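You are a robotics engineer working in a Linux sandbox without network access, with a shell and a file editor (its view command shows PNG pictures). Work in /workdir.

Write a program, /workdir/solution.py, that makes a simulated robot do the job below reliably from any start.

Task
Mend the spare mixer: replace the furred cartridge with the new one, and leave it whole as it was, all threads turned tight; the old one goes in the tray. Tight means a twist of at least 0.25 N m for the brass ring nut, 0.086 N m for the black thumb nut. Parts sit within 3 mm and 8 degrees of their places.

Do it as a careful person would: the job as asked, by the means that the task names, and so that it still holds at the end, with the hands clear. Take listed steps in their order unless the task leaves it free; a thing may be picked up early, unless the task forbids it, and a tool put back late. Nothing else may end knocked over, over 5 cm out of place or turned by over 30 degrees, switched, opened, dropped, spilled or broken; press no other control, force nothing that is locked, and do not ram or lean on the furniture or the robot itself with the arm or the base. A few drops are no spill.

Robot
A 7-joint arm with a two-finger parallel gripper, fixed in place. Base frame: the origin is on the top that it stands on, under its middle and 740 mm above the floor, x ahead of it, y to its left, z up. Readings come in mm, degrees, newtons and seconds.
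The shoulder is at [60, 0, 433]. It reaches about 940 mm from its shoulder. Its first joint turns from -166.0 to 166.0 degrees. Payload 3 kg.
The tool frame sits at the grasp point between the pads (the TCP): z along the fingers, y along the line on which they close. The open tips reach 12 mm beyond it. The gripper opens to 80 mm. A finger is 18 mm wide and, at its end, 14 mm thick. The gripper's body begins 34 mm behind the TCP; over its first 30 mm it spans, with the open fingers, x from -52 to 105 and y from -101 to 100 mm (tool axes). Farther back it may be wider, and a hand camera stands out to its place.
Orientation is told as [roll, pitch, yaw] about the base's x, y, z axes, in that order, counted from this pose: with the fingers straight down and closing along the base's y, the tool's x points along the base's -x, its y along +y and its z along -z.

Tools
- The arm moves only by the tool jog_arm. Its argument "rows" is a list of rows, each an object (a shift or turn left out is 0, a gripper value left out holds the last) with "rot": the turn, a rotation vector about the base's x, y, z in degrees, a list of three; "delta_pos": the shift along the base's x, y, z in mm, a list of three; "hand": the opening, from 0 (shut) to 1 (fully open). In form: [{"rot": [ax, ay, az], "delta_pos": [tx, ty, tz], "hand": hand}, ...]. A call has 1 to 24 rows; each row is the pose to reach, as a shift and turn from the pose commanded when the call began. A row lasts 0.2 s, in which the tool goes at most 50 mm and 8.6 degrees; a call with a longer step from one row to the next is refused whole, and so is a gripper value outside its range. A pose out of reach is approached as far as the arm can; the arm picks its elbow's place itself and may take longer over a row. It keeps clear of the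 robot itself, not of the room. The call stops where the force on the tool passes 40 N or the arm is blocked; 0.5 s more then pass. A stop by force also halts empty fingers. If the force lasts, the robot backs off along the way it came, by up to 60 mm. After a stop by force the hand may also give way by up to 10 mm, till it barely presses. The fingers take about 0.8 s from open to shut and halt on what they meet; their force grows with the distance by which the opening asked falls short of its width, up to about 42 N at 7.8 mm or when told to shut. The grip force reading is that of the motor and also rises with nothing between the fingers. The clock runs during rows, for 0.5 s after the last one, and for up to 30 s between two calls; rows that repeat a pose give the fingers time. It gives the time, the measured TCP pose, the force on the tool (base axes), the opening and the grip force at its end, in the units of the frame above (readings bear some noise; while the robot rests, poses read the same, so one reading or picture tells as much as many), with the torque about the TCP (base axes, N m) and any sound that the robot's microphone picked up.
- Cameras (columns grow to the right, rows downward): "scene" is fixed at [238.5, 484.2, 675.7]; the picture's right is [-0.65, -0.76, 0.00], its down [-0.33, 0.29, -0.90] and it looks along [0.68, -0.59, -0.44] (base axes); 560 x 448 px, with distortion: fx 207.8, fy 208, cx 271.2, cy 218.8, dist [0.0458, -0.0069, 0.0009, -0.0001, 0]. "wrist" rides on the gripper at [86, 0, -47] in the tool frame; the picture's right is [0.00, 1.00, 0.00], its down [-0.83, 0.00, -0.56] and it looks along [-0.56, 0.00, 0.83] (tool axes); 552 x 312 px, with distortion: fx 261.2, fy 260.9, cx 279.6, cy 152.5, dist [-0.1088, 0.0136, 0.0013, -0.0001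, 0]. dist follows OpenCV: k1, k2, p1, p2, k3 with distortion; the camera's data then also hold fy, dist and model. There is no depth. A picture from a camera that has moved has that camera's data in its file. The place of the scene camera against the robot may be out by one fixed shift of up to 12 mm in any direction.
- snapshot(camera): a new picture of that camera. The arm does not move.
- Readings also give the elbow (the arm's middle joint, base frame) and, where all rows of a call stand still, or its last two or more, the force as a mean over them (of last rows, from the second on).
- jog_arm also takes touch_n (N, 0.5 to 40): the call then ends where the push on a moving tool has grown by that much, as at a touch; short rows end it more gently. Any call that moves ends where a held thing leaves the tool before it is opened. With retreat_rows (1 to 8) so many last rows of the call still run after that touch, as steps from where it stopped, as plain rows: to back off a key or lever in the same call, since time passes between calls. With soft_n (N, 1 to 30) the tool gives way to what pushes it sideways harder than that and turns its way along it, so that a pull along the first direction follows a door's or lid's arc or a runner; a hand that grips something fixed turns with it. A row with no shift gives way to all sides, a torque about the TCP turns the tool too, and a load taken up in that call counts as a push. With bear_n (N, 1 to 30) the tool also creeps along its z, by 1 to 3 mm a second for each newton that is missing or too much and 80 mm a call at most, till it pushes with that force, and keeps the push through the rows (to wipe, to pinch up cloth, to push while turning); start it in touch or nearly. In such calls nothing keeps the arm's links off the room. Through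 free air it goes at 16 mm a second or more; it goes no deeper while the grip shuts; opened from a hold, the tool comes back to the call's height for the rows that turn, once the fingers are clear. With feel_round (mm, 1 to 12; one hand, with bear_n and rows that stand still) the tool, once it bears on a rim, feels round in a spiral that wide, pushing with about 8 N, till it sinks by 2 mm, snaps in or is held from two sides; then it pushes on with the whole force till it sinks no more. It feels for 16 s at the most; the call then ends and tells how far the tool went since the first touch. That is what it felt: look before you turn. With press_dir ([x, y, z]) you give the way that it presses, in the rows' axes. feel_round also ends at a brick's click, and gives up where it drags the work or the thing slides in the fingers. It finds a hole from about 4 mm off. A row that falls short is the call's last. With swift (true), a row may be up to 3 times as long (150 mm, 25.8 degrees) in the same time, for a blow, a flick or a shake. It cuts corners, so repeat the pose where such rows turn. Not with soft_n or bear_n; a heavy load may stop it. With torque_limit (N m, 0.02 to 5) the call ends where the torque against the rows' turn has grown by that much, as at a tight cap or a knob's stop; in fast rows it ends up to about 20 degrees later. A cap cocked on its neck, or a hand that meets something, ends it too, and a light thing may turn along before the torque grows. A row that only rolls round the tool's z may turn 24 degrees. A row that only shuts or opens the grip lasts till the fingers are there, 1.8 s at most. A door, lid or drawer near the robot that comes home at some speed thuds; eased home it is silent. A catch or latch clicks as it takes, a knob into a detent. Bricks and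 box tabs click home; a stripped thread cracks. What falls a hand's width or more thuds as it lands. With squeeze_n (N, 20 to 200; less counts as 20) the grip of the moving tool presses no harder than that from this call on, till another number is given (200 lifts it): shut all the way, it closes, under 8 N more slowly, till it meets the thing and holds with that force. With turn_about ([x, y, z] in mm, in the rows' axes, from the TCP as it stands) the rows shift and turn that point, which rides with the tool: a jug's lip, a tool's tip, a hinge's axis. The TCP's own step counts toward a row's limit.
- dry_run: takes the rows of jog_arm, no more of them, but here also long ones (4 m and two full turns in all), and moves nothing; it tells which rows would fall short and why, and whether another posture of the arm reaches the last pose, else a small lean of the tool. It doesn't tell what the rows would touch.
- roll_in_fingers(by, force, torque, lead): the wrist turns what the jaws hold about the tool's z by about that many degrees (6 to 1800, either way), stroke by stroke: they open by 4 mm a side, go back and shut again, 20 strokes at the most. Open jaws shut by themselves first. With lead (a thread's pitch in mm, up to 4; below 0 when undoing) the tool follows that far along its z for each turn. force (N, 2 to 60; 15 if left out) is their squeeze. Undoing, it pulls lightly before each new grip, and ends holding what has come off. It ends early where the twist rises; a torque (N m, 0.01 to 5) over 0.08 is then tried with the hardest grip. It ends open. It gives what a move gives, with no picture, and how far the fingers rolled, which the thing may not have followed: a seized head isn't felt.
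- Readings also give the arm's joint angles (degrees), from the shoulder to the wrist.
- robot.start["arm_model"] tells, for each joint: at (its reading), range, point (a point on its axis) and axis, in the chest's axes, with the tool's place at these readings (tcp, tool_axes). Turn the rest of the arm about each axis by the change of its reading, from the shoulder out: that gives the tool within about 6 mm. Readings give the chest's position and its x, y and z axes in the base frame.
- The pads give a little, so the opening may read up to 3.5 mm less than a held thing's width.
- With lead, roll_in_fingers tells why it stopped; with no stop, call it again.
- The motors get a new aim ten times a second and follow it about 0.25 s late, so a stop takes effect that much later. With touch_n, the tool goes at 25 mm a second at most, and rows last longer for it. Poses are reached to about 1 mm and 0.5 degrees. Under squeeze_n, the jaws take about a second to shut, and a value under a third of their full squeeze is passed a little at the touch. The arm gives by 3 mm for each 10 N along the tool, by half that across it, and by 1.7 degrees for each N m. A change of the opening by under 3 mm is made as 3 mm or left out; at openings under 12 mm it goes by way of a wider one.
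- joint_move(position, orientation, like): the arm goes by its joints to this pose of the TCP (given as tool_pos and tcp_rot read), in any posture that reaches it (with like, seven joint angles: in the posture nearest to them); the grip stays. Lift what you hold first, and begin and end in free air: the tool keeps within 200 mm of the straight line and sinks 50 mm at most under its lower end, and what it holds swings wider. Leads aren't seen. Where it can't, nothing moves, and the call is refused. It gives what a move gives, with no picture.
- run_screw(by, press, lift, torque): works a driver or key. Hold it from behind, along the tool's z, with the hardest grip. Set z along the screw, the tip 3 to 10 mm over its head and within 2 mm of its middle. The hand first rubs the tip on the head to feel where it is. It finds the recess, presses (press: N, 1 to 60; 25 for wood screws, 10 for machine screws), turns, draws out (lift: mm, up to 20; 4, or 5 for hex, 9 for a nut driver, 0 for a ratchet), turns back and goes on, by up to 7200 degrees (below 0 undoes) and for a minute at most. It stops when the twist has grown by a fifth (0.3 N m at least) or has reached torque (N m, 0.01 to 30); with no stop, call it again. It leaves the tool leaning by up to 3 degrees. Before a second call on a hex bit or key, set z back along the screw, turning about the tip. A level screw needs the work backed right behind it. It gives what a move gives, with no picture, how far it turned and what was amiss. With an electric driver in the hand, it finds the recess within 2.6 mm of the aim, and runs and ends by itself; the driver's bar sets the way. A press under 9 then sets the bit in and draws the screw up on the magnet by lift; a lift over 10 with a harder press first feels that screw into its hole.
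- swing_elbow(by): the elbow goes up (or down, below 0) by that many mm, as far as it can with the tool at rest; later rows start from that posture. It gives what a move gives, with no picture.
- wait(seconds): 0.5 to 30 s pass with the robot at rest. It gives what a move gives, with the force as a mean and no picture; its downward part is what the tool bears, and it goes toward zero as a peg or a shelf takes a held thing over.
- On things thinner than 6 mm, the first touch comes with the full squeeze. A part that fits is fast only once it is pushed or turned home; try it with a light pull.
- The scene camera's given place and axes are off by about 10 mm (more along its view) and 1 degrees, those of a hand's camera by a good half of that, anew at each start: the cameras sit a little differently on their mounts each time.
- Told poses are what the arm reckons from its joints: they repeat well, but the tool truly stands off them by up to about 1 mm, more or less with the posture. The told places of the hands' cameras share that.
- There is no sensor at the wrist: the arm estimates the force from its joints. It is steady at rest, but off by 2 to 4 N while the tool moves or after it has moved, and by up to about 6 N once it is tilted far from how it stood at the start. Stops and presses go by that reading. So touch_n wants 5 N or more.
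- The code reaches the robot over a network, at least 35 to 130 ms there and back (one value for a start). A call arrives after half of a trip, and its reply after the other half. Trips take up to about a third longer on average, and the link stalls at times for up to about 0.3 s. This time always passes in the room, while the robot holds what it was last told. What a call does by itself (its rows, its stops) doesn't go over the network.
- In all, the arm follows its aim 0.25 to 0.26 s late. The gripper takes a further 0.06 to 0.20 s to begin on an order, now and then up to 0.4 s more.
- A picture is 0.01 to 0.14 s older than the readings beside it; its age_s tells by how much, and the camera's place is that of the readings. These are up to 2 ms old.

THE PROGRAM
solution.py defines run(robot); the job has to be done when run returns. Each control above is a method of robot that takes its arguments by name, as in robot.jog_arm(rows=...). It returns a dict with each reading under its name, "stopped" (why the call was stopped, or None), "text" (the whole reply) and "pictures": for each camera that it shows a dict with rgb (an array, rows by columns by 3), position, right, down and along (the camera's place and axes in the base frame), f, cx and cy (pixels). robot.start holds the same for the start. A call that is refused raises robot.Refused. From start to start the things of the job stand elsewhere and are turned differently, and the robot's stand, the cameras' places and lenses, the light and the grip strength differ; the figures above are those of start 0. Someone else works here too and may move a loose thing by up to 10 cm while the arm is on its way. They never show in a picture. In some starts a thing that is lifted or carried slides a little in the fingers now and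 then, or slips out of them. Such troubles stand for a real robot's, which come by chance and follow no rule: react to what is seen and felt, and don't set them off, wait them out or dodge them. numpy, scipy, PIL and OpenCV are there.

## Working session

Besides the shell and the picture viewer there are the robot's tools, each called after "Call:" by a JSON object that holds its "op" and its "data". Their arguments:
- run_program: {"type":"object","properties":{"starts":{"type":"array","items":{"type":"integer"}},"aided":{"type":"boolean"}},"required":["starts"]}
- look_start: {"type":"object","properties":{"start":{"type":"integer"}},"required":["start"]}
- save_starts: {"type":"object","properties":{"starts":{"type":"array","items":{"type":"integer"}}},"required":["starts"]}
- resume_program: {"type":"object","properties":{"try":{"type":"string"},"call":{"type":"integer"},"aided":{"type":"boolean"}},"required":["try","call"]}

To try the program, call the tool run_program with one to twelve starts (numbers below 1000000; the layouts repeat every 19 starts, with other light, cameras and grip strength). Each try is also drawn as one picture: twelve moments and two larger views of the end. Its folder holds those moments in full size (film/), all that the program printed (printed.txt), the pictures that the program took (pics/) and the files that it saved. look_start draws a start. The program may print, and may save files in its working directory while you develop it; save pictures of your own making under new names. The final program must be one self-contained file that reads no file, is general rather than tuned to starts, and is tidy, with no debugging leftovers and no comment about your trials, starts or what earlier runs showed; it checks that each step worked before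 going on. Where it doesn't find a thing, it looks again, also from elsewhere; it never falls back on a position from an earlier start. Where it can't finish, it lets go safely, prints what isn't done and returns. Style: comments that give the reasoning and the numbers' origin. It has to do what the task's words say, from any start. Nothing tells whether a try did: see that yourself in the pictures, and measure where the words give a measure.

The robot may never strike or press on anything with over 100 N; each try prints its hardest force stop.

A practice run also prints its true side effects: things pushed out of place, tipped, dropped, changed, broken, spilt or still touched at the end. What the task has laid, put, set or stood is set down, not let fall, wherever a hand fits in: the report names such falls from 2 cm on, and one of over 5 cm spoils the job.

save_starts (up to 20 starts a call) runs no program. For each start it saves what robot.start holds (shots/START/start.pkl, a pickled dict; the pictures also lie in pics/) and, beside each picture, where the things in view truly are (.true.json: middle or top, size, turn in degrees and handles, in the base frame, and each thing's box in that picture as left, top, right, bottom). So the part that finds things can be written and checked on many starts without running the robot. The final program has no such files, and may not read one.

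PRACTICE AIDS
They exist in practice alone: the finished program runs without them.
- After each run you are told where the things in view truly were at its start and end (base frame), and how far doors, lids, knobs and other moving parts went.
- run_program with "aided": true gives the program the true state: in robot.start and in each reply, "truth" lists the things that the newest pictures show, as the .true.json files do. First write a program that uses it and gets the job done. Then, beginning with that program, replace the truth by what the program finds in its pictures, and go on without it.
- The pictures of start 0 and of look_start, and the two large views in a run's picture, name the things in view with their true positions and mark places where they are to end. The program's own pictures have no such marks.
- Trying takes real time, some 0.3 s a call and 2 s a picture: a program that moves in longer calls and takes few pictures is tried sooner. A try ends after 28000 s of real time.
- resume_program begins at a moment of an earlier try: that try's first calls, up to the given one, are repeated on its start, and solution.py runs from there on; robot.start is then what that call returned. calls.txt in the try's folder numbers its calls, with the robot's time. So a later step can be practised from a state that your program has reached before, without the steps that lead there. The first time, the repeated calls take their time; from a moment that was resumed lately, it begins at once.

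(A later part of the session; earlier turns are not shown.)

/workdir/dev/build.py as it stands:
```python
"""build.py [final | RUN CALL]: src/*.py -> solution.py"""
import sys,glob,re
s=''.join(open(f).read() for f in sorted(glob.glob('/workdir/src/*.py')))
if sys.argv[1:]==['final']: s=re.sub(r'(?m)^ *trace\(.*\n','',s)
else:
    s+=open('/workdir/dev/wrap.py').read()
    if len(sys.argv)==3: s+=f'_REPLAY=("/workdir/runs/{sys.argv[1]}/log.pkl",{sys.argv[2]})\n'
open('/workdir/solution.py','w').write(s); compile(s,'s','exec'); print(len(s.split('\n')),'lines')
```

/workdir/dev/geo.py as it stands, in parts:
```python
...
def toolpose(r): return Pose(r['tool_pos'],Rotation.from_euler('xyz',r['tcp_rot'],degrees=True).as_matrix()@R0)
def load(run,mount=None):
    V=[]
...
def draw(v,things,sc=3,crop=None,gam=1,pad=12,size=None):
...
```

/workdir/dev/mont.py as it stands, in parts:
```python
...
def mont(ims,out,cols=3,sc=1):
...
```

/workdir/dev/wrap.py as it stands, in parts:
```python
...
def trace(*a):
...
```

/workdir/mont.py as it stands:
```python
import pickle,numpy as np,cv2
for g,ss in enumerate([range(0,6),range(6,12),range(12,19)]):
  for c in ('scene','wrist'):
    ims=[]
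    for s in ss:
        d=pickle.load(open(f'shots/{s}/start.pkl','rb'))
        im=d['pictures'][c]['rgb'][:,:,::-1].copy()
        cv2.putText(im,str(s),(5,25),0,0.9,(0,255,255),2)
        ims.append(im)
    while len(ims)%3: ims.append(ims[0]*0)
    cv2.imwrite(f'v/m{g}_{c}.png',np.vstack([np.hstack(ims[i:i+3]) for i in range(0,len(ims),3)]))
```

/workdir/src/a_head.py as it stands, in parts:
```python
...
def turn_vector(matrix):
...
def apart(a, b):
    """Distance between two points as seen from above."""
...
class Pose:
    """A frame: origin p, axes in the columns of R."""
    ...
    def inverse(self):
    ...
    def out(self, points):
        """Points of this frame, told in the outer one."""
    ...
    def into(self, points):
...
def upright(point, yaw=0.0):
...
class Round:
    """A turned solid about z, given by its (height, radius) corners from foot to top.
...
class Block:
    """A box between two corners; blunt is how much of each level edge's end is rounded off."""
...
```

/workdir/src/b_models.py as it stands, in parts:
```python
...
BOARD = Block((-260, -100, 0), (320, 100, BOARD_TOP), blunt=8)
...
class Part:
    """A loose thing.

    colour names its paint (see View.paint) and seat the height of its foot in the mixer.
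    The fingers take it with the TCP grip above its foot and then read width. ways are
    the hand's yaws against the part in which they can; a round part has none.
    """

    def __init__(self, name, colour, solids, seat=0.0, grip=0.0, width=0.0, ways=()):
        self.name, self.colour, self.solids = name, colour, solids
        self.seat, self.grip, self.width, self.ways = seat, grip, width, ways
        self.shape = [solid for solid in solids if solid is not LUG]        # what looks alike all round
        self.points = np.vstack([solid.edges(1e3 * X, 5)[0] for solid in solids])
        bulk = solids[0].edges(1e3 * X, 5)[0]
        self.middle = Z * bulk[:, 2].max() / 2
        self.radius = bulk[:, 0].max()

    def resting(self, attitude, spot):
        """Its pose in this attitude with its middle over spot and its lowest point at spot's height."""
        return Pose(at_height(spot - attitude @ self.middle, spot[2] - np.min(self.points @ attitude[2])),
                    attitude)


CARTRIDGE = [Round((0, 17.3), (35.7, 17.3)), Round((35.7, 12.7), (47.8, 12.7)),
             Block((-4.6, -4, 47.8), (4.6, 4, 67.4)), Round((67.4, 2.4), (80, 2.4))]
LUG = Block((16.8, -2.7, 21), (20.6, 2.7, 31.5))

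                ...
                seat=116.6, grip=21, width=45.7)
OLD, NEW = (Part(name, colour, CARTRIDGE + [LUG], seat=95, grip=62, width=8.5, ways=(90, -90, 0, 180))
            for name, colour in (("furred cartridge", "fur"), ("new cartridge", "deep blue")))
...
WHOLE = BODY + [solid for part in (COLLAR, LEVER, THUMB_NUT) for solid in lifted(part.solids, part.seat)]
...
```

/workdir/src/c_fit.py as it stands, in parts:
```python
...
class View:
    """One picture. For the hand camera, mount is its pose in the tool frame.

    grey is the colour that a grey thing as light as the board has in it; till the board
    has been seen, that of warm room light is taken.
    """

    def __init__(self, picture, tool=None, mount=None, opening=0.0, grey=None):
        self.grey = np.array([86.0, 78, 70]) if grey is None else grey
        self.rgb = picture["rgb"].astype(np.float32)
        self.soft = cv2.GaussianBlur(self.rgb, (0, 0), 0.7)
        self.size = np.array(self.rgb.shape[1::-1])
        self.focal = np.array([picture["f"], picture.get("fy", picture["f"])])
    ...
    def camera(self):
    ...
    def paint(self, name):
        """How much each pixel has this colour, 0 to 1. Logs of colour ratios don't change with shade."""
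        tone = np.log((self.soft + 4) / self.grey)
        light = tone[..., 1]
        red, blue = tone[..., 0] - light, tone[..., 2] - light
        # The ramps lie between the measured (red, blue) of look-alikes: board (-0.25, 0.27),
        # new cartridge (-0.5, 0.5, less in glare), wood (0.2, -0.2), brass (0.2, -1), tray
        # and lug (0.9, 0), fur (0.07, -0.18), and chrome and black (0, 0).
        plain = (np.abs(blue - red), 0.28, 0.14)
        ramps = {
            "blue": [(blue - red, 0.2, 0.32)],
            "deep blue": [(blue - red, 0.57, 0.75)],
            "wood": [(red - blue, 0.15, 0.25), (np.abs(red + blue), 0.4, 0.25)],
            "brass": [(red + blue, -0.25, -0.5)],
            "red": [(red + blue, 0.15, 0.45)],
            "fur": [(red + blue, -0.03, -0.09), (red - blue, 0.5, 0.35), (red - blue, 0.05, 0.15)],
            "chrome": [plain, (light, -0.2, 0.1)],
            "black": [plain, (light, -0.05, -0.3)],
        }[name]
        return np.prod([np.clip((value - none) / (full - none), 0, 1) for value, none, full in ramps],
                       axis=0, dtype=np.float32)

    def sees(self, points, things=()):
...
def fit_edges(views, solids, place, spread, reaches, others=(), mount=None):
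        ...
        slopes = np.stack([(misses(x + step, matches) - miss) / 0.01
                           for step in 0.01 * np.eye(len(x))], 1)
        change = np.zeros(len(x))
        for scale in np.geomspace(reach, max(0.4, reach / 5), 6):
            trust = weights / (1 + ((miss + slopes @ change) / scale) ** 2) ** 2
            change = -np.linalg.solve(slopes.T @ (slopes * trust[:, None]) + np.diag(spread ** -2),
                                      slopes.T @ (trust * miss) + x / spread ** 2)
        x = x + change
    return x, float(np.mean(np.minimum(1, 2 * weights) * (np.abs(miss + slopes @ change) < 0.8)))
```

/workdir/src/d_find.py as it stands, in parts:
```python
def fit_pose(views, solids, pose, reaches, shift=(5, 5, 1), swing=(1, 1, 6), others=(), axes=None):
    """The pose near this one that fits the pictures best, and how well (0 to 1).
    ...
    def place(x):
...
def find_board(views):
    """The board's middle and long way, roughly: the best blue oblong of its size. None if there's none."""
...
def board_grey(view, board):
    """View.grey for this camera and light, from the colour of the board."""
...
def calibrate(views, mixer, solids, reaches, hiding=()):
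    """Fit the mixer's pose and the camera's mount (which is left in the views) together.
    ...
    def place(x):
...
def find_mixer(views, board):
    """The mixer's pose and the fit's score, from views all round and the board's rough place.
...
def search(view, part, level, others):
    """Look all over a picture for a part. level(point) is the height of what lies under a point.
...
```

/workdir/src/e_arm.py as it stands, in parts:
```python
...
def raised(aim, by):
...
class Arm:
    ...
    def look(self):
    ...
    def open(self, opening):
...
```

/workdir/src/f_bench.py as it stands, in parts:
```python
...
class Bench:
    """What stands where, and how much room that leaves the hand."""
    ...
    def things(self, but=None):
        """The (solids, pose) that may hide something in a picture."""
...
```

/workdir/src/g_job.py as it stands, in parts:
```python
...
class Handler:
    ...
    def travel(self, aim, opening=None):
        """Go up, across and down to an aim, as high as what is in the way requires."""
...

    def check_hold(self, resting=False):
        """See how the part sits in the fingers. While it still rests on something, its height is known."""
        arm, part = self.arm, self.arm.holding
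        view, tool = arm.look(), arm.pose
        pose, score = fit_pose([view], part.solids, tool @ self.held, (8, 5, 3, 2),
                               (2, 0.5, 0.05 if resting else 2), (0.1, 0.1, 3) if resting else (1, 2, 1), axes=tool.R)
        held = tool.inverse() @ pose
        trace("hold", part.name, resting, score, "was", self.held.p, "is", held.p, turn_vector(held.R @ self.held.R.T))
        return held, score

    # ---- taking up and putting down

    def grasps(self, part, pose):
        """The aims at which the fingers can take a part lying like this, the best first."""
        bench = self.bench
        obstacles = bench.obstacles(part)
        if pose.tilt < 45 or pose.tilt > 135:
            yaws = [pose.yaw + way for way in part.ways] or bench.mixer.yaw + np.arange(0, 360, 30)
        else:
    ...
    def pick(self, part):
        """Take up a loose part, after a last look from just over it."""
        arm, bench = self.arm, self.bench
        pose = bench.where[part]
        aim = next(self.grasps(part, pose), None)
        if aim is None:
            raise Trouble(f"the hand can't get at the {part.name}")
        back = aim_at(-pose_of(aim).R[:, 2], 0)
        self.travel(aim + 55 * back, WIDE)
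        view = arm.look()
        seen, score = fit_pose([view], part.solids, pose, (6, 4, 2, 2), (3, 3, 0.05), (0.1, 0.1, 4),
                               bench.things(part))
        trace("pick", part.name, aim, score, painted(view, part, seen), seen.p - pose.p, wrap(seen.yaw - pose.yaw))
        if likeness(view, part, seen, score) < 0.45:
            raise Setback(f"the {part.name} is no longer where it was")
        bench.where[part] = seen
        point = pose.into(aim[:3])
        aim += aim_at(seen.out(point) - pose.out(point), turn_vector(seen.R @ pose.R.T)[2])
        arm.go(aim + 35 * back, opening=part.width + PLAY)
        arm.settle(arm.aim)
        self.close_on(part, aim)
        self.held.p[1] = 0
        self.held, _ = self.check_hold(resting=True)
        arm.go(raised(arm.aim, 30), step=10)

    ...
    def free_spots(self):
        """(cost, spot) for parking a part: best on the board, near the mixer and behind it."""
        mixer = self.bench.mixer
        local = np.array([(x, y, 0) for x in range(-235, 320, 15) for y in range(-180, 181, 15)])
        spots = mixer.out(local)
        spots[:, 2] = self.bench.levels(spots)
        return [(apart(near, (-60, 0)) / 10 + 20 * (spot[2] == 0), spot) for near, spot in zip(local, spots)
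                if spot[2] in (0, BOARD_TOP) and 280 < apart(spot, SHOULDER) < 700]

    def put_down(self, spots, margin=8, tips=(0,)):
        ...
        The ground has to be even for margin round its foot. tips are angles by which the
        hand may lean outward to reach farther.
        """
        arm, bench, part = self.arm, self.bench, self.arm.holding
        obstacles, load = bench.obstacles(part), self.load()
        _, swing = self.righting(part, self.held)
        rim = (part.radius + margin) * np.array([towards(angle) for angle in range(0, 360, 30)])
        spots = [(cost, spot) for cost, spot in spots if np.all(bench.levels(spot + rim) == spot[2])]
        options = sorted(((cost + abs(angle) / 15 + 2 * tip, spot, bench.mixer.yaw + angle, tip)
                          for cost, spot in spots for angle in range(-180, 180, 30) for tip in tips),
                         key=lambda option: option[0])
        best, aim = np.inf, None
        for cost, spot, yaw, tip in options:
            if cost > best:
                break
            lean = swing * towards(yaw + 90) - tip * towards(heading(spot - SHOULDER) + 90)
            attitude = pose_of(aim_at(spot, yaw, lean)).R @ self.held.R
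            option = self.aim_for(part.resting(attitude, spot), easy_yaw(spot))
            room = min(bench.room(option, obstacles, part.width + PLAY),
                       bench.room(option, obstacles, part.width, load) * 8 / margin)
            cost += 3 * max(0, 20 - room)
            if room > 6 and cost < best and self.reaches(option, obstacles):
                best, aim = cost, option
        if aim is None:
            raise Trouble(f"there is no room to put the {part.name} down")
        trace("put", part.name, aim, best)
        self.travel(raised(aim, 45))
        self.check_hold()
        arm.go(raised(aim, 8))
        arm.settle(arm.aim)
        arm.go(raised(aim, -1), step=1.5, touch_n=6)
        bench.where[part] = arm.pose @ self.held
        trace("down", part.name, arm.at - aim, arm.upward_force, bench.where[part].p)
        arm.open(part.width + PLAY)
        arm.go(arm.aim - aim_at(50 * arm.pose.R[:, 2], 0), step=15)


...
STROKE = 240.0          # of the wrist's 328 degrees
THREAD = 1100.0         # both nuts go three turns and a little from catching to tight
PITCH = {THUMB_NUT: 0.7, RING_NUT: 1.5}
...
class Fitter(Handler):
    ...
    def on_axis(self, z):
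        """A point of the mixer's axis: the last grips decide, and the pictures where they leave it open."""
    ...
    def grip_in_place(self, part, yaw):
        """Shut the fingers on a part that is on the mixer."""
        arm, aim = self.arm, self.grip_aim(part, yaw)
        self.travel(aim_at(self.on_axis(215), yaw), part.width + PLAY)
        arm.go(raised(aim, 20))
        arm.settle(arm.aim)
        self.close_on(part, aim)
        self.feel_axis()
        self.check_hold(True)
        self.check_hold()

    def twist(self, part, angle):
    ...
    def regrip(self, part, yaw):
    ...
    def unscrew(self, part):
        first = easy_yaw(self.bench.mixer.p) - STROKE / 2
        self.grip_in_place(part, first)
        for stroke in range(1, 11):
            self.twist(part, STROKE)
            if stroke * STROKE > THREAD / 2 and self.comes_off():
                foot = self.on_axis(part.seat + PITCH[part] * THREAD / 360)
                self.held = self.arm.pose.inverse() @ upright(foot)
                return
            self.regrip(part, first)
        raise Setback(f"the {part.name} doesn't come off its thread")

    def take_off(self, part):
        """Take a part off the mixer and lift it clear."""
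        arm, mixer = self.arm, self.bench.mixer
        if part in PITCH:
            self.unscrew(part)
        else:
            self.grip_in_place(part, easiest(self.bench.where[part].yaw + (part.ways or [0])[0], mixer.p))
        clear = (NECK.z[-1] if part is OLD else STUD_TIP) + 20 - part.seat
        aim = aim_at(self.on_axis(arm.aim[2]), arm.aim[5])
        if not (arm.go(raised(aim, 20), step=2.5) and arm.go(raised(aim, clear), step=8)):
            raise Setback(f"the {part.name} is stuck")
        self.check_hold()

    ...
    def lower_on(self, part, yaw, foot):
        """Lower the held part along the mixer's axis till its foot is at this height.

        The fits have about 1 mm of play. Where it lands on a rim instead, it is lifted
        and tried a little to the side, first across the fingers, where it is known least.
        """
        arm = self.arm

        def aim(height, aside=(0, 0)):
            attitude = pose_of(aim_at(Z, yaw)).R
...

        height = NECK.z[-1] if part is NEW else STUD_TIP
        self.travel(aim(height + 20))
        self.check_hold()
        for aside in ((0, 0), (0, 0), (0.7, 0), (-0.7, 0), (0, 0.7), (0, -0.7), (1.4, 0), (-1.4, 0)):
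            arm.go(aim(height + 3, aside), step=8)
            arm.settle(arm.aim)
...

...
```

View /workdir/v/a.png

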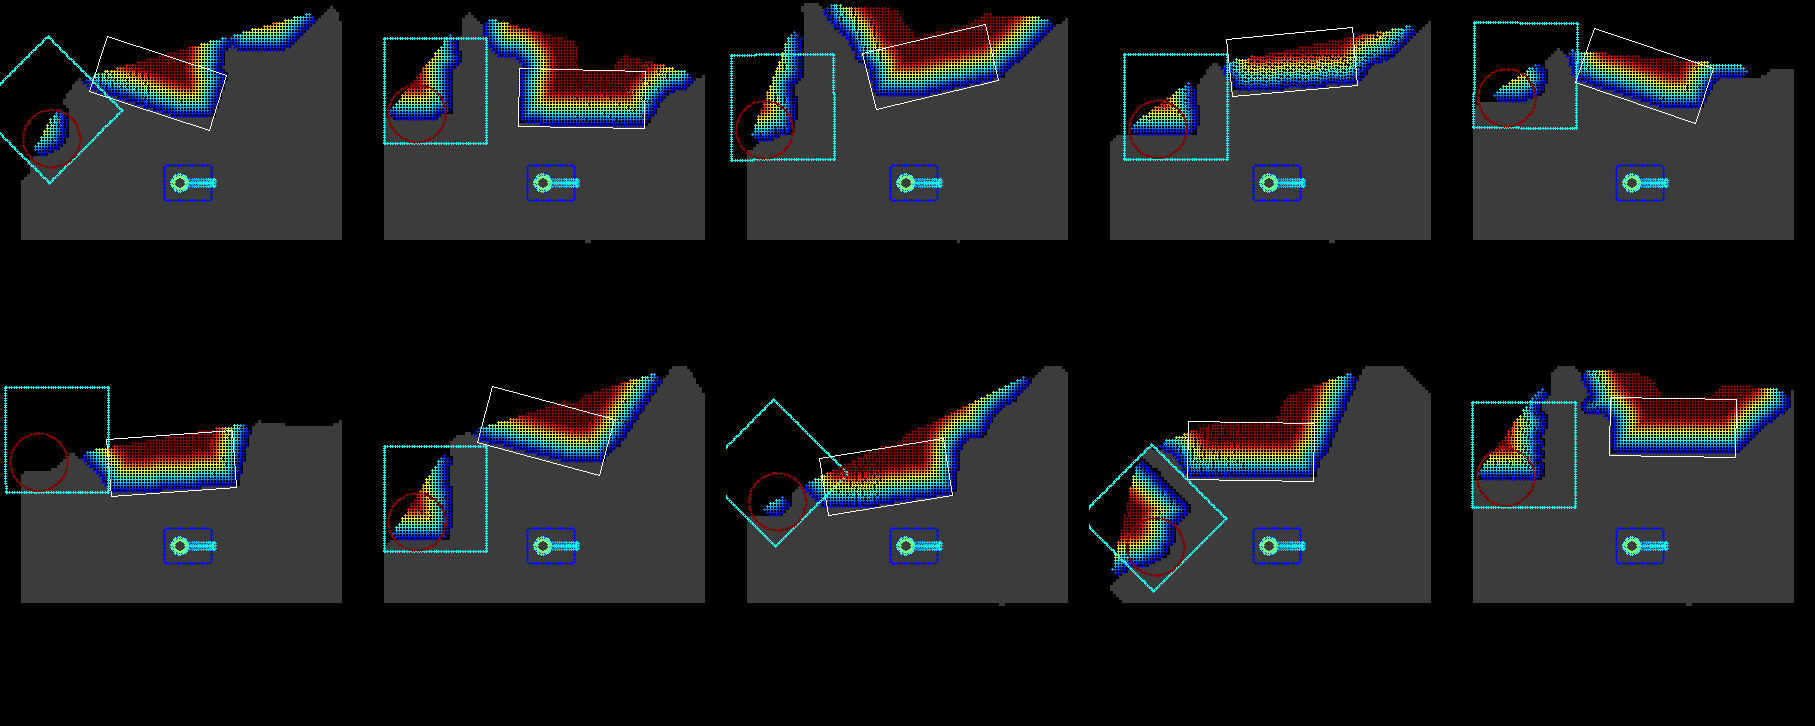

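Call:
{"op": "run_program", "data": {"starts": [3,20], "aided": true}}

```text
start 3: the program ran to its end; ended at 181 s after 130 calls; force stops 0; side effects: mixer dome is still touched; picture: runs/013_start3/film.png
truly, at the start (base frame, mm): new cartridge middle [426.0, 528.0, 40.0], turned 115.0 degrees; chrome tap lever middle [290.0, 403.0, 161.0], turned 90.0 degrees; chrome collar middle [290.0, 370.0, 127.0], turned 90.0 degrees; black thumb nut middle [290.0, 370.0, 174.0], turned 90.0 degrees; tray top [290.0, 645.0, 14.0], turned 90.0 degrees; spare mixer middle [290.0, 401.0, 67.0], turned 90.0 degrees; tap parts board middle [290.0, 400.0, 5.0], turned 90.0 degrees; tap leaflet middle [-61.0, 491.0, 133.0], turned 80.0 degrees; tray middle [290.0, 645.0, 24.0], turned 90.0 degrees
truly, at the end (base frame, mm): new cartridge middle [426.0, 528.0, 40.0], turned 115.0 degrees; chrome tap lever middle [335.0, 243.0, 25.0], turned 90.0 degrees; chrome collar middle [275.0, 180.0, 183.0], turned -150.0 degrees; black thumb nut middle [291.0, 255.0, 17.0], turned 67.0 degrees; spare mixer middle [290.0, 401.0, 67.0], turned 90.0 degrees; tap parts board middle [290.0, 400.0, 5.0], turned 90.0 degrees
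olution.py", line 730, in go
    return self.follow([self.aim + way * min(1, row / rows) for row in range(1, rows + rest + 1)], **options)
           ~~~~~~~~~~~^^^^^^^^^^^^^^^^^^^^^^^^^^^^^^^^^^^^^^^^^^^^^^^^^^^^^^^^^^^^^^^^^^^^^^^^^^^^^^^^^^^^^^^
  File "solution.py", line 720, in follow
    raise Setback("a pose was out of the arm's reach")
<run_path>.Setback: a pose was out of the arm's reach

130 181s END cpu 8.51

start 20: the program ran to its end; ended at 36 s after 26 calls; force stops 0; side effects: none; picture: runs/013_start20/film.png
truly, at the start (base frame, mm): new cartridge middle [441.0, 551.0, 17.0], turned 97.0 degrees; chrome tap lever middle [290.0, 453.0, 161.0], turned 90.0 degrees; chrome collar middle [290.0, 420.0, 127.0], turned 90.0 degrees; black thumb nut middle [290.0, 420.0, 174.0], turned 90.0 degrees; tray top [290.0, 695.0, 14.0], turned 90.0 degrees; spare mixer middle [290.0, 451.0, 67.0], turned 90.0 degrees
truly, at the end (base frame, mm): new cartridge middle [441.0, 551.0, 17.0], turned 97.0 degrees; chrome tap lever middle [290.0, 453.0, 161.0], turned 90.0 degrees; chrome collar middle [290.0, 420.0, 127.0], turned 90.0 degrees; black thumb nut middle [290.0, 420.0, 174.0], turned 90.0 degrees; tray top [290.0, 695.0, 14.0], turned 90.0 degrees; spare mixer middle [290.0, 451.0, 67.0], turned 90.0 degrees; tap parts board middle [290.0, 450.0, 5.0], turned 90.0 degrees; tray middle [290.0, 695.0, 24.0], turned 90.0 degrees
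run(_Proxy(robot,old))
         ~~~~^^^^^^^^^^^^^^^^^^^
  File "solution.py", line 1328, in run
    fitter.stand_up(NEW)
    ~~~~~~~~~~~~~~~^^^^^
  File "solution.py", line 1234, in stand_up
    self.pick(part)
    ~~~~~~~~~^^^^^^
  File "solution.py", line 1059, in pick
    raise Setback(f"the {part.name} is no longer where it was")
<run_path>.Setback: the new cartridge is no longer where it was

26 36s END cpu 5.01
```

```bash
cd /workdir && cat > dev/t.sh <<'E'
#!/bin/bash
grep -v "^ \|^Traceback" /workdir/runs/$1*/trace.txt | cut -c1-${2:-200}
E
chmod +x dev/t.sh; dev/t.sh 013_start3; dev/t.sh 013_start20
```

```text
19 25s survey [290.2 370.1 0.00] 89.94 0.76 [89.1 1.97 -53.0]
19 25s sight tray ((0.88 [288.2 644.7 8.96] 0.59) (0.83 [278.8 644.3 9.8] 0.48))
19 25s sight new cartridge ((0.25 [425.9 527.6 -0.10] 0.26) (0.14 [418.3 521.5 -0.02] 0.06))
22 30s sight new cartridge ((0.30 [425.4 527.8 0.03] 0.04) (0.16 [418.3 521.9 0.00] 0.07))
25 35s sight new cartridge ((0.76 [427.7 529.0 -0.36] 0.25) (0.47 [413.7 504.9 16.9] 89.94))
29 41s sight new cartridge ((0.73 [427.0 527.1 0.21] 0.13) (0.37 [435.7 511.8 14.5] 89.50))
29 41s examine new cartridge 1 0.74 ([426.9 527.0 0.41] 0.11 118.03)
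34 47s sight new cartridge ((0.68 [426.0 527.2 -0.66] 0.25) (0.35 [418.2 509.1 17.4] 89.83))
34 47s examine new cartridge 2 0.74 ([426.6 526.8 0.61] 0.17 118.62)
36 49s sight new cartridge ((0.74 [426.2 527.3 0.11] 0.39) (0.36 [426.0 508.6 16.4] 90.03))
36 49s examine new cartridge 1 0.73 None
39 54s sight new cartridge ((0.69 [426.6 526.8 0.27] 0.40) (0.38 [441.4 541.2 15.2] 90.20))
39 54s examine new cartridge 2 0.73 ([426.5 526.9 0.13] 0.28 12.87)
49 72s grip thumb nut 17.00 [-0.19 -0.21 0.10 0.03 0.10 -0.02]
49 72s felt -16.90 -0.26 [-0.07 -0.23 0.00] q3 0.70 17.00
50 72s hold thumb nut True 0.49 was [-0.15 0.26 13.7] is [-1.09 0.11 13.7] [-0.00 -0.00 -0.00]
51 72s hold thumb nut False 0.58 was [-0.15 0.26 13.7] is [-0.19 0.17 12.8] [-0.06 -0.50 0.00]
52 75s felt 223.40 0.15 [-0.03 -0.24 0.00] q3 42.60 16.70
56 80s felt -17.00 -0.27 [-0.04 -0.25 0.00] q3 3.50 17.00
57 84s felt 223.20 0.17 [-0.04 -0.25 0.00] q3 41.00 17.00
61 89s felt -16.70 -0.24 [-0.03 -0.25 0.00] q3 2.50 16.70
62 93s felt 223.20 0.17 [-0.03 -0.25 0.00] q3 41.90 16.70
63 94s pull 0.43 0.00 -10.00
68 100s felt -16.90 0.08 [0.04 -0.19 0.00] q3 2.90 16.70
69 103s felt 223.20 0.08 [0.02 -0.18 0.00] q3 40.80 16.70
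70 104s pull 0.43 0.20 -9.50
75 111s felt -17.10 0.05 [0.05 -0.15 0.00] q3 2.10 17.30
76 114s felt 223.50 -0.41 [-0.07 -0.11 0.00] q3 41.20 17.30
77 115s pull -0.17 2.80 0.40
81 119s hold thumb nut False 0.92 was [0.04 0.53 12.5] is [-0.77 0.14 11.0] [-0.13 -2.26 -0.00]
81 119s put thumb nut [290.6 255.2 22.5 0.00 0.00 89.9] 5.50
84 125s hold thumb nut False 0.93 was [0.04 0.53 12.5] is [-0.91 0.17 11.1] [-0.23 -2.08 -0.00]
89 131s down thumb nut [0.21 0.62 -0.31 0.00 -0.00 0.06] 1.90 [290.3 255.8 9.7]
100 146s grip lever 39.40 [0.37 0.80 0.50 -0.20 0.30 0.06]
100 146s felt 90.00 -0.31 [0.06 -0.06 0.00] q3 0.80 39.40
101 146s hold lever True 0.60 was [0.64 0.23 14.5] is [-1.34 0.04 14.5] [-0.01 0.01 0.01]
102 146s hold lever False 0.74 was [0.64 0.23 14.5] is [0.25 0.07 13.9] [-0.21 1.85 0.00]
105 150s hold lever False 0.70 was [0.64 0.23 14.5] is [0.03 0.05 14.0] [-0.11 2.03 0.00]
105 150s put lever [335.3 210.7 24.6 -0.00 0.00 89.9] 10.97
108 153s hold lever False 0.70 was [0.64 0.23 14.5] is [-0.35 0.02 14.2] [-0.26 1.68 0.00]
113 159s down lever [0.19 0.46 0.37 0.10 0.10 0.26] 1.90 [335.2 210.6 10.5]
123 171s grip collar 52.10 [0.05 0.05 -0.90 -0.00 -0.10 0.06]
123 171s felt 90.00 -0.11 [0.06 -0.05 0.00] q3 -3.20 52.10
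124 171s hold collar True 0.61 was [-0.01 0.16 28.3] is [-1.14 0.02 28.3] [0.01 -0.03 0.04]
125 171s hold collar False 0.67 was [-0.01 0.16 28.3] is [0.27 0.20 27.2] [-0.12 -0.13 0.00]
126 173s !! jog_arm ft_torque: [0.17, -0.08, -0.32] | heard: pop
128 176s hold collar False 0.88 was [-0.01 0.16 28.3] is [-0.27 0.09 27.5] [0.11 -0.31 0.00]
128 176s put collar [274.9 180.2 38.3 0.00 0.00 209.9] 21.65
130 181s !! jog_arm ft_torque: [0.25, -0.04, -0.03] | out of reach, approached as far as the arm can: row 1 (row 1: the arm would meet the robot's body; short by 9.0 mm and 0.0 degrees)
<run_path>.Setback: a pose was out of the arm's reach

130 181s END cpu 8.51
18 24s survey [289.9 420.1 0.00] 90.02 0.72 [90.7 -3.06 -54.1]
18 24s sight tray ((0.73 [286.6 694.0 8.26] 0.65) (0.59 [272.3 693.9 8.67] 0.47))
18 24s sight new cartridge ((0.78 [400.9 544.5 16.9] 90.05) (0.46 [394.1 538.8 17.2] 89.98))
21 28s sight new cartridge ((0.57 [400.9 543.1 14.6] 89.99) (0.46 [400.4 547.1 14.3] 90.38))
21 28s examine new cartridge 1 0.59 ([401.2 542.9 14.0] 87.85 -158.25)
23 31s sight new cartridge ((0.48 [401.5 545.1 16.4] 90.57) (0.41 [421.0 524.8 16.8] 89.70))
23 31s examine new cartridge 2 0.53 ([400.9 544.5 15.7] 88.28 -156.56)
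26 36s pick new cartridge [462.4 552.5 17.6 -1.92 14.9 187.4] 0.38 0.76 [-2.41 -0.92 0.00] 0.55
<run_path>.Setback: the new cartridge is no longer where it was

26 36s END cpu 5.01
```

```bash
cd /workdir && cat >> dev/geo.py <<'E'
class Run:
    """new-format log; v(i) is the View of the snapshot at or before call i"""
    def __init__(s,name):
        s.dir=glob.glob(f'/workdir/runs/{name}')[0]; s.L=pickle.load(open(s.dir+'/log.pkl','rb')); s.snaps=[i for i,l in enumerate(s.L) if l[0]=='snapshot']
        s.mount=s.grey=None
        try: s.mount,s.mixer,s.grey=[Pose(*x) if isinstance(x,tuple) else x for x in pickle.load(open(f'/tmp/cal_{s.dir.split("/")[-1]}','rb'))]
        except FileNotFoundError:
            V=[s.v(i) for i in s.snaps[:7]]; b=find_board(V[:1]); q,_=find_mixer(V[:4],b); s.mixer,_=calibrate(V,q,[BOARD]+WHOLE,(5,3,2,2)); s.mount=V[0].mount; s.grey=board_grey(V[0],b)
            pickle.dump([(s.mount.p,s.mount.R),(s.mixer.p,s.mixer.R),s.grey],open(f'/tmp/cal_{s.dir.split("/")[-1]}','wb'))
    def r(s,i): return next(l[2] for l in s.L[i::-1] if isinstance(l[2],dict) and 'tool_pos' in l[2])
    def v(s,i):
        i=max(k for k in s.snaps if k<=i); r=s.r(i); p=s.L[i][2]
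        v=View(p['pictures']['wrist'],toolpose(r),s.mount,r['opening'],s.grey); v.T={t['name']:t for t in p.get('truth',[]) if 'centre' in t}; v.i=i; return v
    def bench(s): return Bench(s.mixer,[s.v(i) for i in s.snaps[:7]])
def lab(im,t): cv2.putText(im,str(t),(3,14),0,.5,(0,255,255)); return im
E
cat > dev/s.py <<'E'
"""s.py RUN calls cols scale [crop]"""
exec(open('/workdir/dev/geo.py').read())
R=Run(sys.argv[1]); crop=eval(sys.argv[5]) if len(sys.argv)>5 else None
mont([lab(draw(R.v(i),[],float(sys.argv[4]),crop,.8),R.v(i).i) for i in eval(sys.argv[2])],'/workdir/v/a.png',int(sys.argv[3]))
E
python - <<'E'
exec(open('/workdir/dev/geo.py').read())
R=Run('013_start20'); B=R.bench(); ims=[]
for i in (21,23,26):
    v=R.v(i); F=search(v,NEW,B.level,B.things()); print(F[0][0],F[0][1].p,v.T['new cartridge']); ims.append(draw(v,[(NEW.shape,F[0][1])],crop='auto',size=500,gam=.8))
R=Run('013_start3'); B=R.bench()
for i in (22,36,39):
    v=R.v(i); F=search(v,NEW,B.level,B.things()); ims.append(draw(v,[(NEW.shape,F[0][1])],crop='auto',size=500,gam=.8))
mont(ims,'v/a.png',3)
E
```

```text
0.5736040472984314 [400.855472   543.08778038  14.59640195] {'name': 'new cartridge', 'centre': [441.0, 551.0, 17.0], 'size': [38.0, 35.0, 80.0], 'yaw': 97.0, 'tilt': 90, 'foot_top_z': [-2.0, 37.0]}
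0.4829268157482147 [401.50159404 545.12520311  16.36759576] {'name': 'new cartridge', 'centre': [441.0, 551.0, 17.0], 'size': [38.0, 35.0, 80.0], 'yaw': 97.0, 'tilt': 90, 'foot_top_z': [-2.0, 37.0]}
0.6873418688774109 [435.46580667 549.23470611  17.48530013] {'name': 'new cartridge', 'centre': [441.0, 551.0, 17.0], 'size': [38.0, 35.0, 80.0], 'yaw': 97.0, 'tilt': 90, 'foot_top_z': [-2.0, 37.0]}
```

View /workdir/v/a.png

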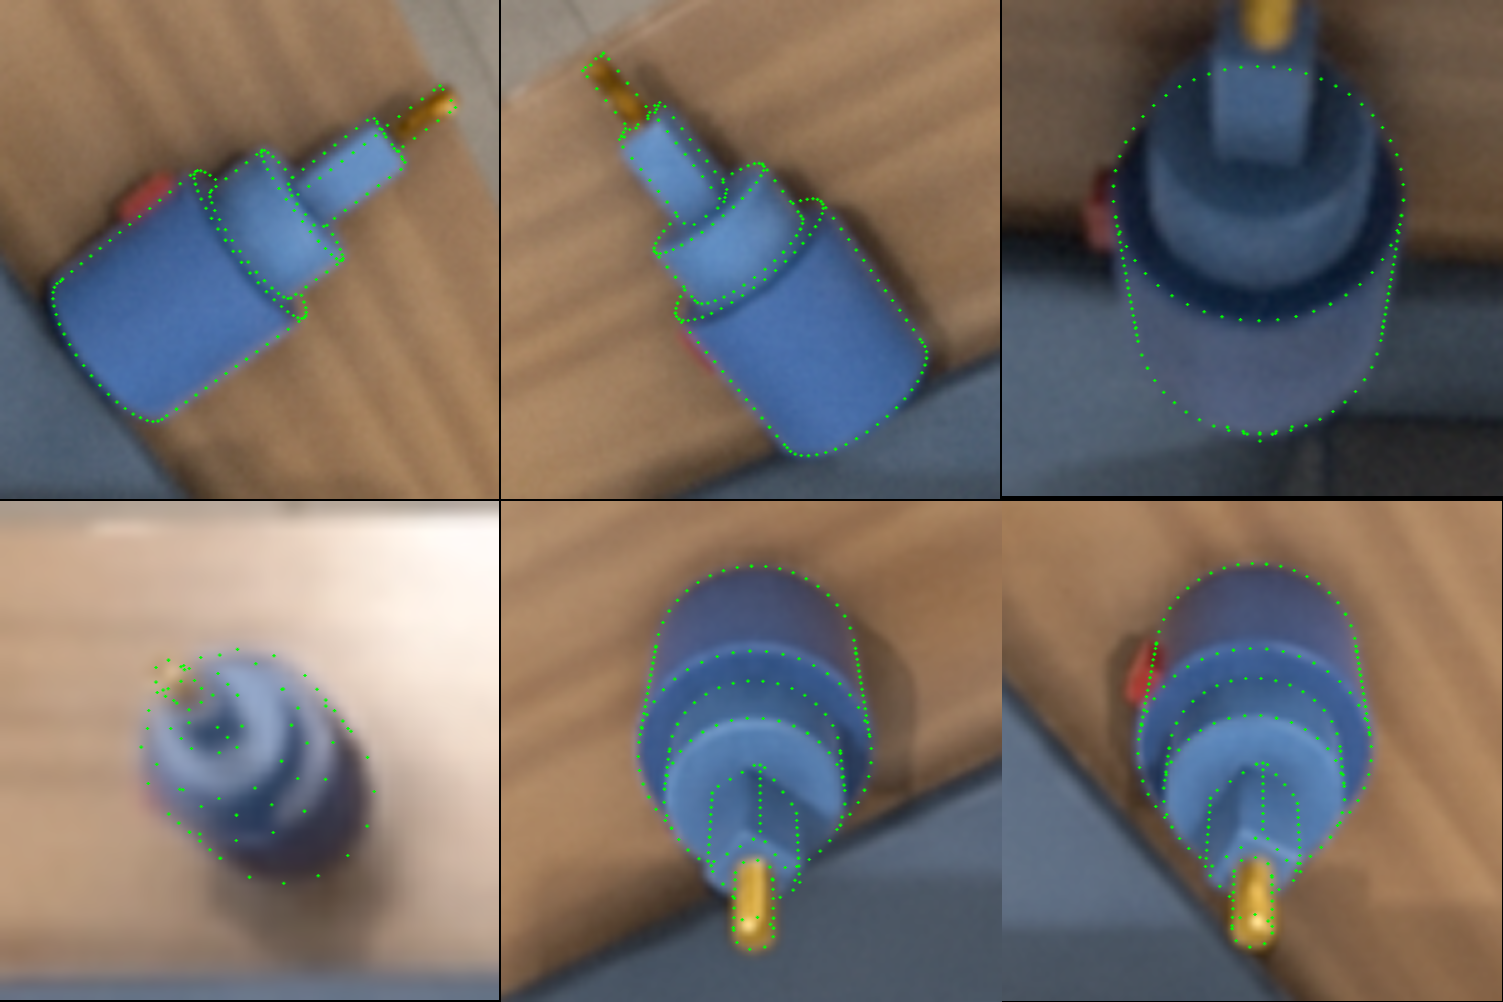

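```bash
cd /workdir && cat > dev/ed.py <<'E'
def ed(name,*pairs):
    import glob
    p=glob.glob(f'/workdir/src/{name}_*.py')[0]; s=open(p).read()
    for a,b in zip(pairs[::2],pairs[1::2]):
        if isinstance(a,tuple):
            i=s.index(a[0]); j=s.index(a[1],i+1) if a[1] else len(s); s=s[:i]+b+s[j:]
        else:
            assert s.count(a)==1,(s.count(a),a); s=s.replace(a,b)
    open(p,'w').write(s)
E
python - <<'E'
import sys; sys.path.insert(0,'/workdir/dev')
from ed import ed
ed('c','"red": [(red + blue, 0.15, 0.45)]','"red": [(red + blue, 0.15, 0.45), (red, 0.15, 0.35)]',
'''        return np.prod([np.clip((value - none) / (full - none), 0, 1) for value, none, full in ramps],
                       axis=0, dtype=np.float32)
''','''        paint = np.prod([np.clip((value - none) / (full - none), 0, 1) for value, none, full in ramps],
                        axis=0, dtype=np.float32)
        return np.maximum(paint, self.paint("blue") / 5) if name == "deep blue" else paint
''',
'''    return x, float(np.mean(np.minimum(1, 2 * weights) * (np.abs(miss + slopes @ change) < 0.8)))''',
'''    # Real edges are rounded, which puts them up to 0.6 mm off the model's.
    slack = max(0.8, 0.6 * views[-1].focal[0] / np.linalg.norm(views[-1].camera.p - place(x).p))
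    return x, float(np.mean(np.minimum(1, 2 * weights) * (np.abs(miss + slopes @ change) < slack)))''')
ed('b','width=0.0, ways=()):','width=0.0, ways=(), shape=None):',
'''        self.shape = [solid for solid in solids if solid is not LUG]        # what looks alike all round
''','''        self.shape = shape or solids
''','''a round part has none.
''','''a round part has none. shape
    is what to look for while its turn about its own axis is unknown.
''',
'''CARTRIDGE = [Round((0, 17.3), (35.7, 17.3)), Round((35.7, 12.7), (47.8, 12.7)),
             Block((-4.6, -4, 47.8), (4.6, 4, 67.4)), Round((67.4, 2.4), (80, 2.4))]
''','''CARTRIDGE = [Round((0, 17.3), (35.7, 17.3)), Round((35.7, 12.7), (47.8, 12.7)), Round((67.4, 2.4), (80, 2.4))]
STEM = Block((-4.6, -4, 47.8), (4.6, 4, 67.4))
''','''CARTRIDGE + [LUG], seat=95, grip=62, width=8.5, ways=(90, -90, 0, 180))''','''CARTRIDGE + [STEM, LUG], seat=95, grip=62, width=8.5,
                 ways=(90, -90, 0, 180), shape=CARTRIDGE + [Round((47.8, 5), (67.4, 5))])''')
ed('g',('    def check_hold','    # ---- taking up'),'''    def see_hold(self):
        """The held part's pose in the tool frame, as a picture shows it."""
        arm, part = self.arm, self.arm.holding
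        view, tool = arm.look(), arm.pose
        pose, score = fit_pose([view], part.solids, tool @ self.held, (8, 5, 3, 2), (2, 0.5, 2), (1, 2, 1), axes=tool.R)
        held = tool.inverse() @ pose
        trace("hold", part.name, score, "was", self.held.out(part.middle), "d", held.out(part.middle) - self.held.out(part.middle), turn_vector(held.R @ self.held.R.T))
        return held

    def learn_hold(self):
        """Note by how much the picture errs on a part whose place in the fingers is known."""
        middle = self.arm.holding.middle
        self.errors.append(self.see_hold().out(middle) - self.held.out(middle))

    def check_hold(self):
        """See how the part sits in the fingers now."""
        self.held = Pose(-np.median(self.errors or [np.zeros(3)], axis=0)) @ self.see_hold()
        trace("held", self.held.p)

''',
'''in the tool frame

    # ---- looking''','''in the tool frame
        self.errors = []        # of the pictures of held parts

    # ---- looking''',
'''fit_pose([view], part.solids, pose, (6, 4, 2, 2), (3, 3, 0.05), (0.1, 0.1, 4),
                               bench.things(part))''','''fit_pose([view], part.solids if pose.tilt < 45 else part.shape, pose, (6, 4, 2, 2),
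                               (3, 3, 0.05), (0.1, 0.1, 4), bench.things(part))''',
'''        self.held, _ = self.check_hold(resting=True)
''','',
'''(apart(near, (-60, 0)) / 10 + 20 * (spot[2] == 0), spot)''','''(apart(near, (-50, -90)) / 10 + 12 * (spot[2] == 0), spot)''','280 < apart','300 < apart',
'cost += 3 * max(0, 20 - room)','cost += 3 * max(0, 15 - room)','abs(angle) / 15','abs(angle) / 8',
'''        self.travel(raised(aim, 45))
        self.check_hold()
''','''        self.travel(raised(aim, 45))
        self.see_hold()
''',
'''        self.check_hold(True)
        self.check_hold()
''','''        self.held.p = arm.pose.into(self.on_axis(part.seat))
        self.learn_hold()
''',
'''                foot = self.on_axis(part.seat + PITCH[part] * THREAD / 360)
                self.held = self.arm.pose.inverse() @ upright(foot)
                return
            self.regrip(part, first)
''','''                return
            self.regrip(part, first)
            foot = self.on_axis(part.seat + PITCH[part] * min(stroke * STROKE, THREAD) / 360)
            self.held = self.arm.pose.inverse() @ upright(foot)
''',
'''is stuck")
        self.check_hold()''','''is stuck")
        self.learn_hold()''',
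'''        self.travel(aim(height + 20))
        self.check_hold()''','''        self.travel(aim(height + 20))
        self.check_hold()
        self.held.p[1] = 0''')
E
python dev/build.py
```

```text
1390 lines
```

Call:
{"op": "run_program", "data": {"starts": [3,20,30], "aided": true}}

```text
start 3: the program ran to its end; ended at 499 s after 308 calls; force stops 0; side effects: none; picture: runs/014_start3/film.png
truly, at the start (base frame, mm): new cartridge middle [426.0, 528.0, 40.0], turned 115.0 degrees; chrome tap lever middle [290.0, 403.0, 161.0], turned 90.0 degrees; chrome collar middle [290.0, 370.0, 127.0], turned 90.0 degrees; black thumb nut middle [290.0, 370.0, 174.0], turned 90.0 degrees; tray top [290.0, 645.0, 14.0], turned 90.0 degrees; spare mixer middle [290.0, 401.0, 67.0], turned 90.0 degrees; tap parts board middle [290.0, 400.0, 5.0], turned 90.0 degrees; tap leaflet middle [-61.0, 491.0, 133.0], turned 80.0 degrees; tray middle [290.0, 645.0, 24.0], turned 90.0 degrees
truly, at the end (base frame, mm): chrome tap lever middle [246.0, 203.0, 25.0], turned 122.0 degrees; black thumb nut middle [365.0, 271.0, 17.0], turned 71.0 degrees; furred cartridge middle [291.0, 644.0, 54.0], turned 0.0 degrees; spare mixer middle [290.0, 402.0, 67.0], turned 90.0 degrees; tap parts board middle [290.0, 400.0, 5.0], turned 90.0 degrees
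y", line 1347, in run
    fitter.refit(part)
    ~~~~~~~~~~~~^^^^^^
  File "solution.py", line 1318, in refit
    self.pick(part)
    ~~~~~~~~~^^^^^^
  File "solution.py", line 1080, in pick
    self.close_on(part, aim)
    ~~~~~~~~~~~~~^^^^^^^^^^^
  File "solution.py", line 1056, in close_on
    raise Setback(f"the fingers missed the {part.name}")
<run_path>.Setback: the fingers missed the lever

308 499s END cpu 14.42

start 20: the program ran to its end; ended at 358 s after 244 calls; force stops 0; side effects: none; picture: runs/014_start20/film.png
truly, at the start (base frame, mm): new cartridge middle [441.0, 551.0, 17.0], turned 97.0 degrees; chrome tap lever middle [290.0, 453.0, 161.0], turned 90.0 degrees; chrome collar middle [290.0, 420.0, 127.0], turned 90.0 degrees; black thumb nut middle [290.0, 420.0, 174.0], turned 90.0 degrees; tray top [290.0, 695.0, 14.0], turned 90.0 degrees; spare mixer middle [290.0, 451.0, 67.0], turned 90.0 degrees
truly, at the end (base frame, mm): new cartridge middle [290.0, 422.0, 135.0], turned 89.0 degrees; chrome tap lever middle [291.0, 278.0, 25.0], turned 90.0 degrees; brass ring nut middle [437.0, 314.0, 8.0], turned 103.0 degrees; chrome collar middle [440.0, 485.0, 14.0], turned 90.0 degrees; black thumb nut middle [366.0, 245.0, 17.0], turned 68.0 degrees; spare mixer middle [290.0, 451.0, 67.0], turned 90.0 degrees; tap parts board middle [290.0, 450.0, 5.0], turned 90.0 degrees; tray middle [290.0, 695.0, 24.0], turned 90.0 degrees
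n
    try: _run(_Proxy(robot,old))
         ~~~~^^^^^^^^^^^^^^^^^^^
  File "solution.py", line 1347, in run
    fitter.refit(part)
    ~~~~~~~~~~~~^^^^^^
  File "solution.py", line 1318, in refit
    self.pick(part)
    ~~~~~~~~~^^^^^^
  File "solution.py", line 1074, in pick
    raise Setback(f"the {part.name} is no longer where it was")
<run_path>.Setback: the ring nut is no longer where it was

244 358s END cpu 20.45

start 30: the program ran to its end; ended at 551 s after 360 calls; force stops 0; side effects: none; picture: runs/014_start30/film.png
truly, at the start (base frame, mm): new cartridge middle [510.0, 317.0, 50.0], turned 62.0 degrees; chrome tap lever middle [349.0, 292.0, 161.0], turned 45.0 degrees; chrome collar middle [325.0, 269.0, 127.0], turned 45.0 degrees; black thumb nut middle [325.0, 269.0, 174.0], turned 45.0 degrees; tray top [520.0, 463.0, 14.0], turned 45.0 degrees; spare mixer middle [347.0, 291.0, 67.0], turned 45.0 degrees
truly, at the end (base frame, mm): chrome tap lever middle [349.0, 293.0, 161.0], turned 45.0 degrees; chrome collar middle [325.0, 269.0, 127.0], turned 45.0 degrees; black thumb nut middle [325.0, 269.0, 174.0], turned 145.0 degrees; furred cartridge middle [523.0, 463.0, 54.0], turned -45.0 degrees; tray top [520.0, 463.0, 14.0], turned 45.0 degrees; spare mixer middle [347.0, 291.0, 67.0], turned 45.0 degrees; tap parts board middle [346.0, 290.0, 5.0], turned 45.0 degrees; tray middle [520.0, 463.0, 24.0], turned 45.0 degrees; tap leaflet middle [60.0, 449.0, 133.0], turned 44.0 degrees
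360 551s END cpu 15.73
```

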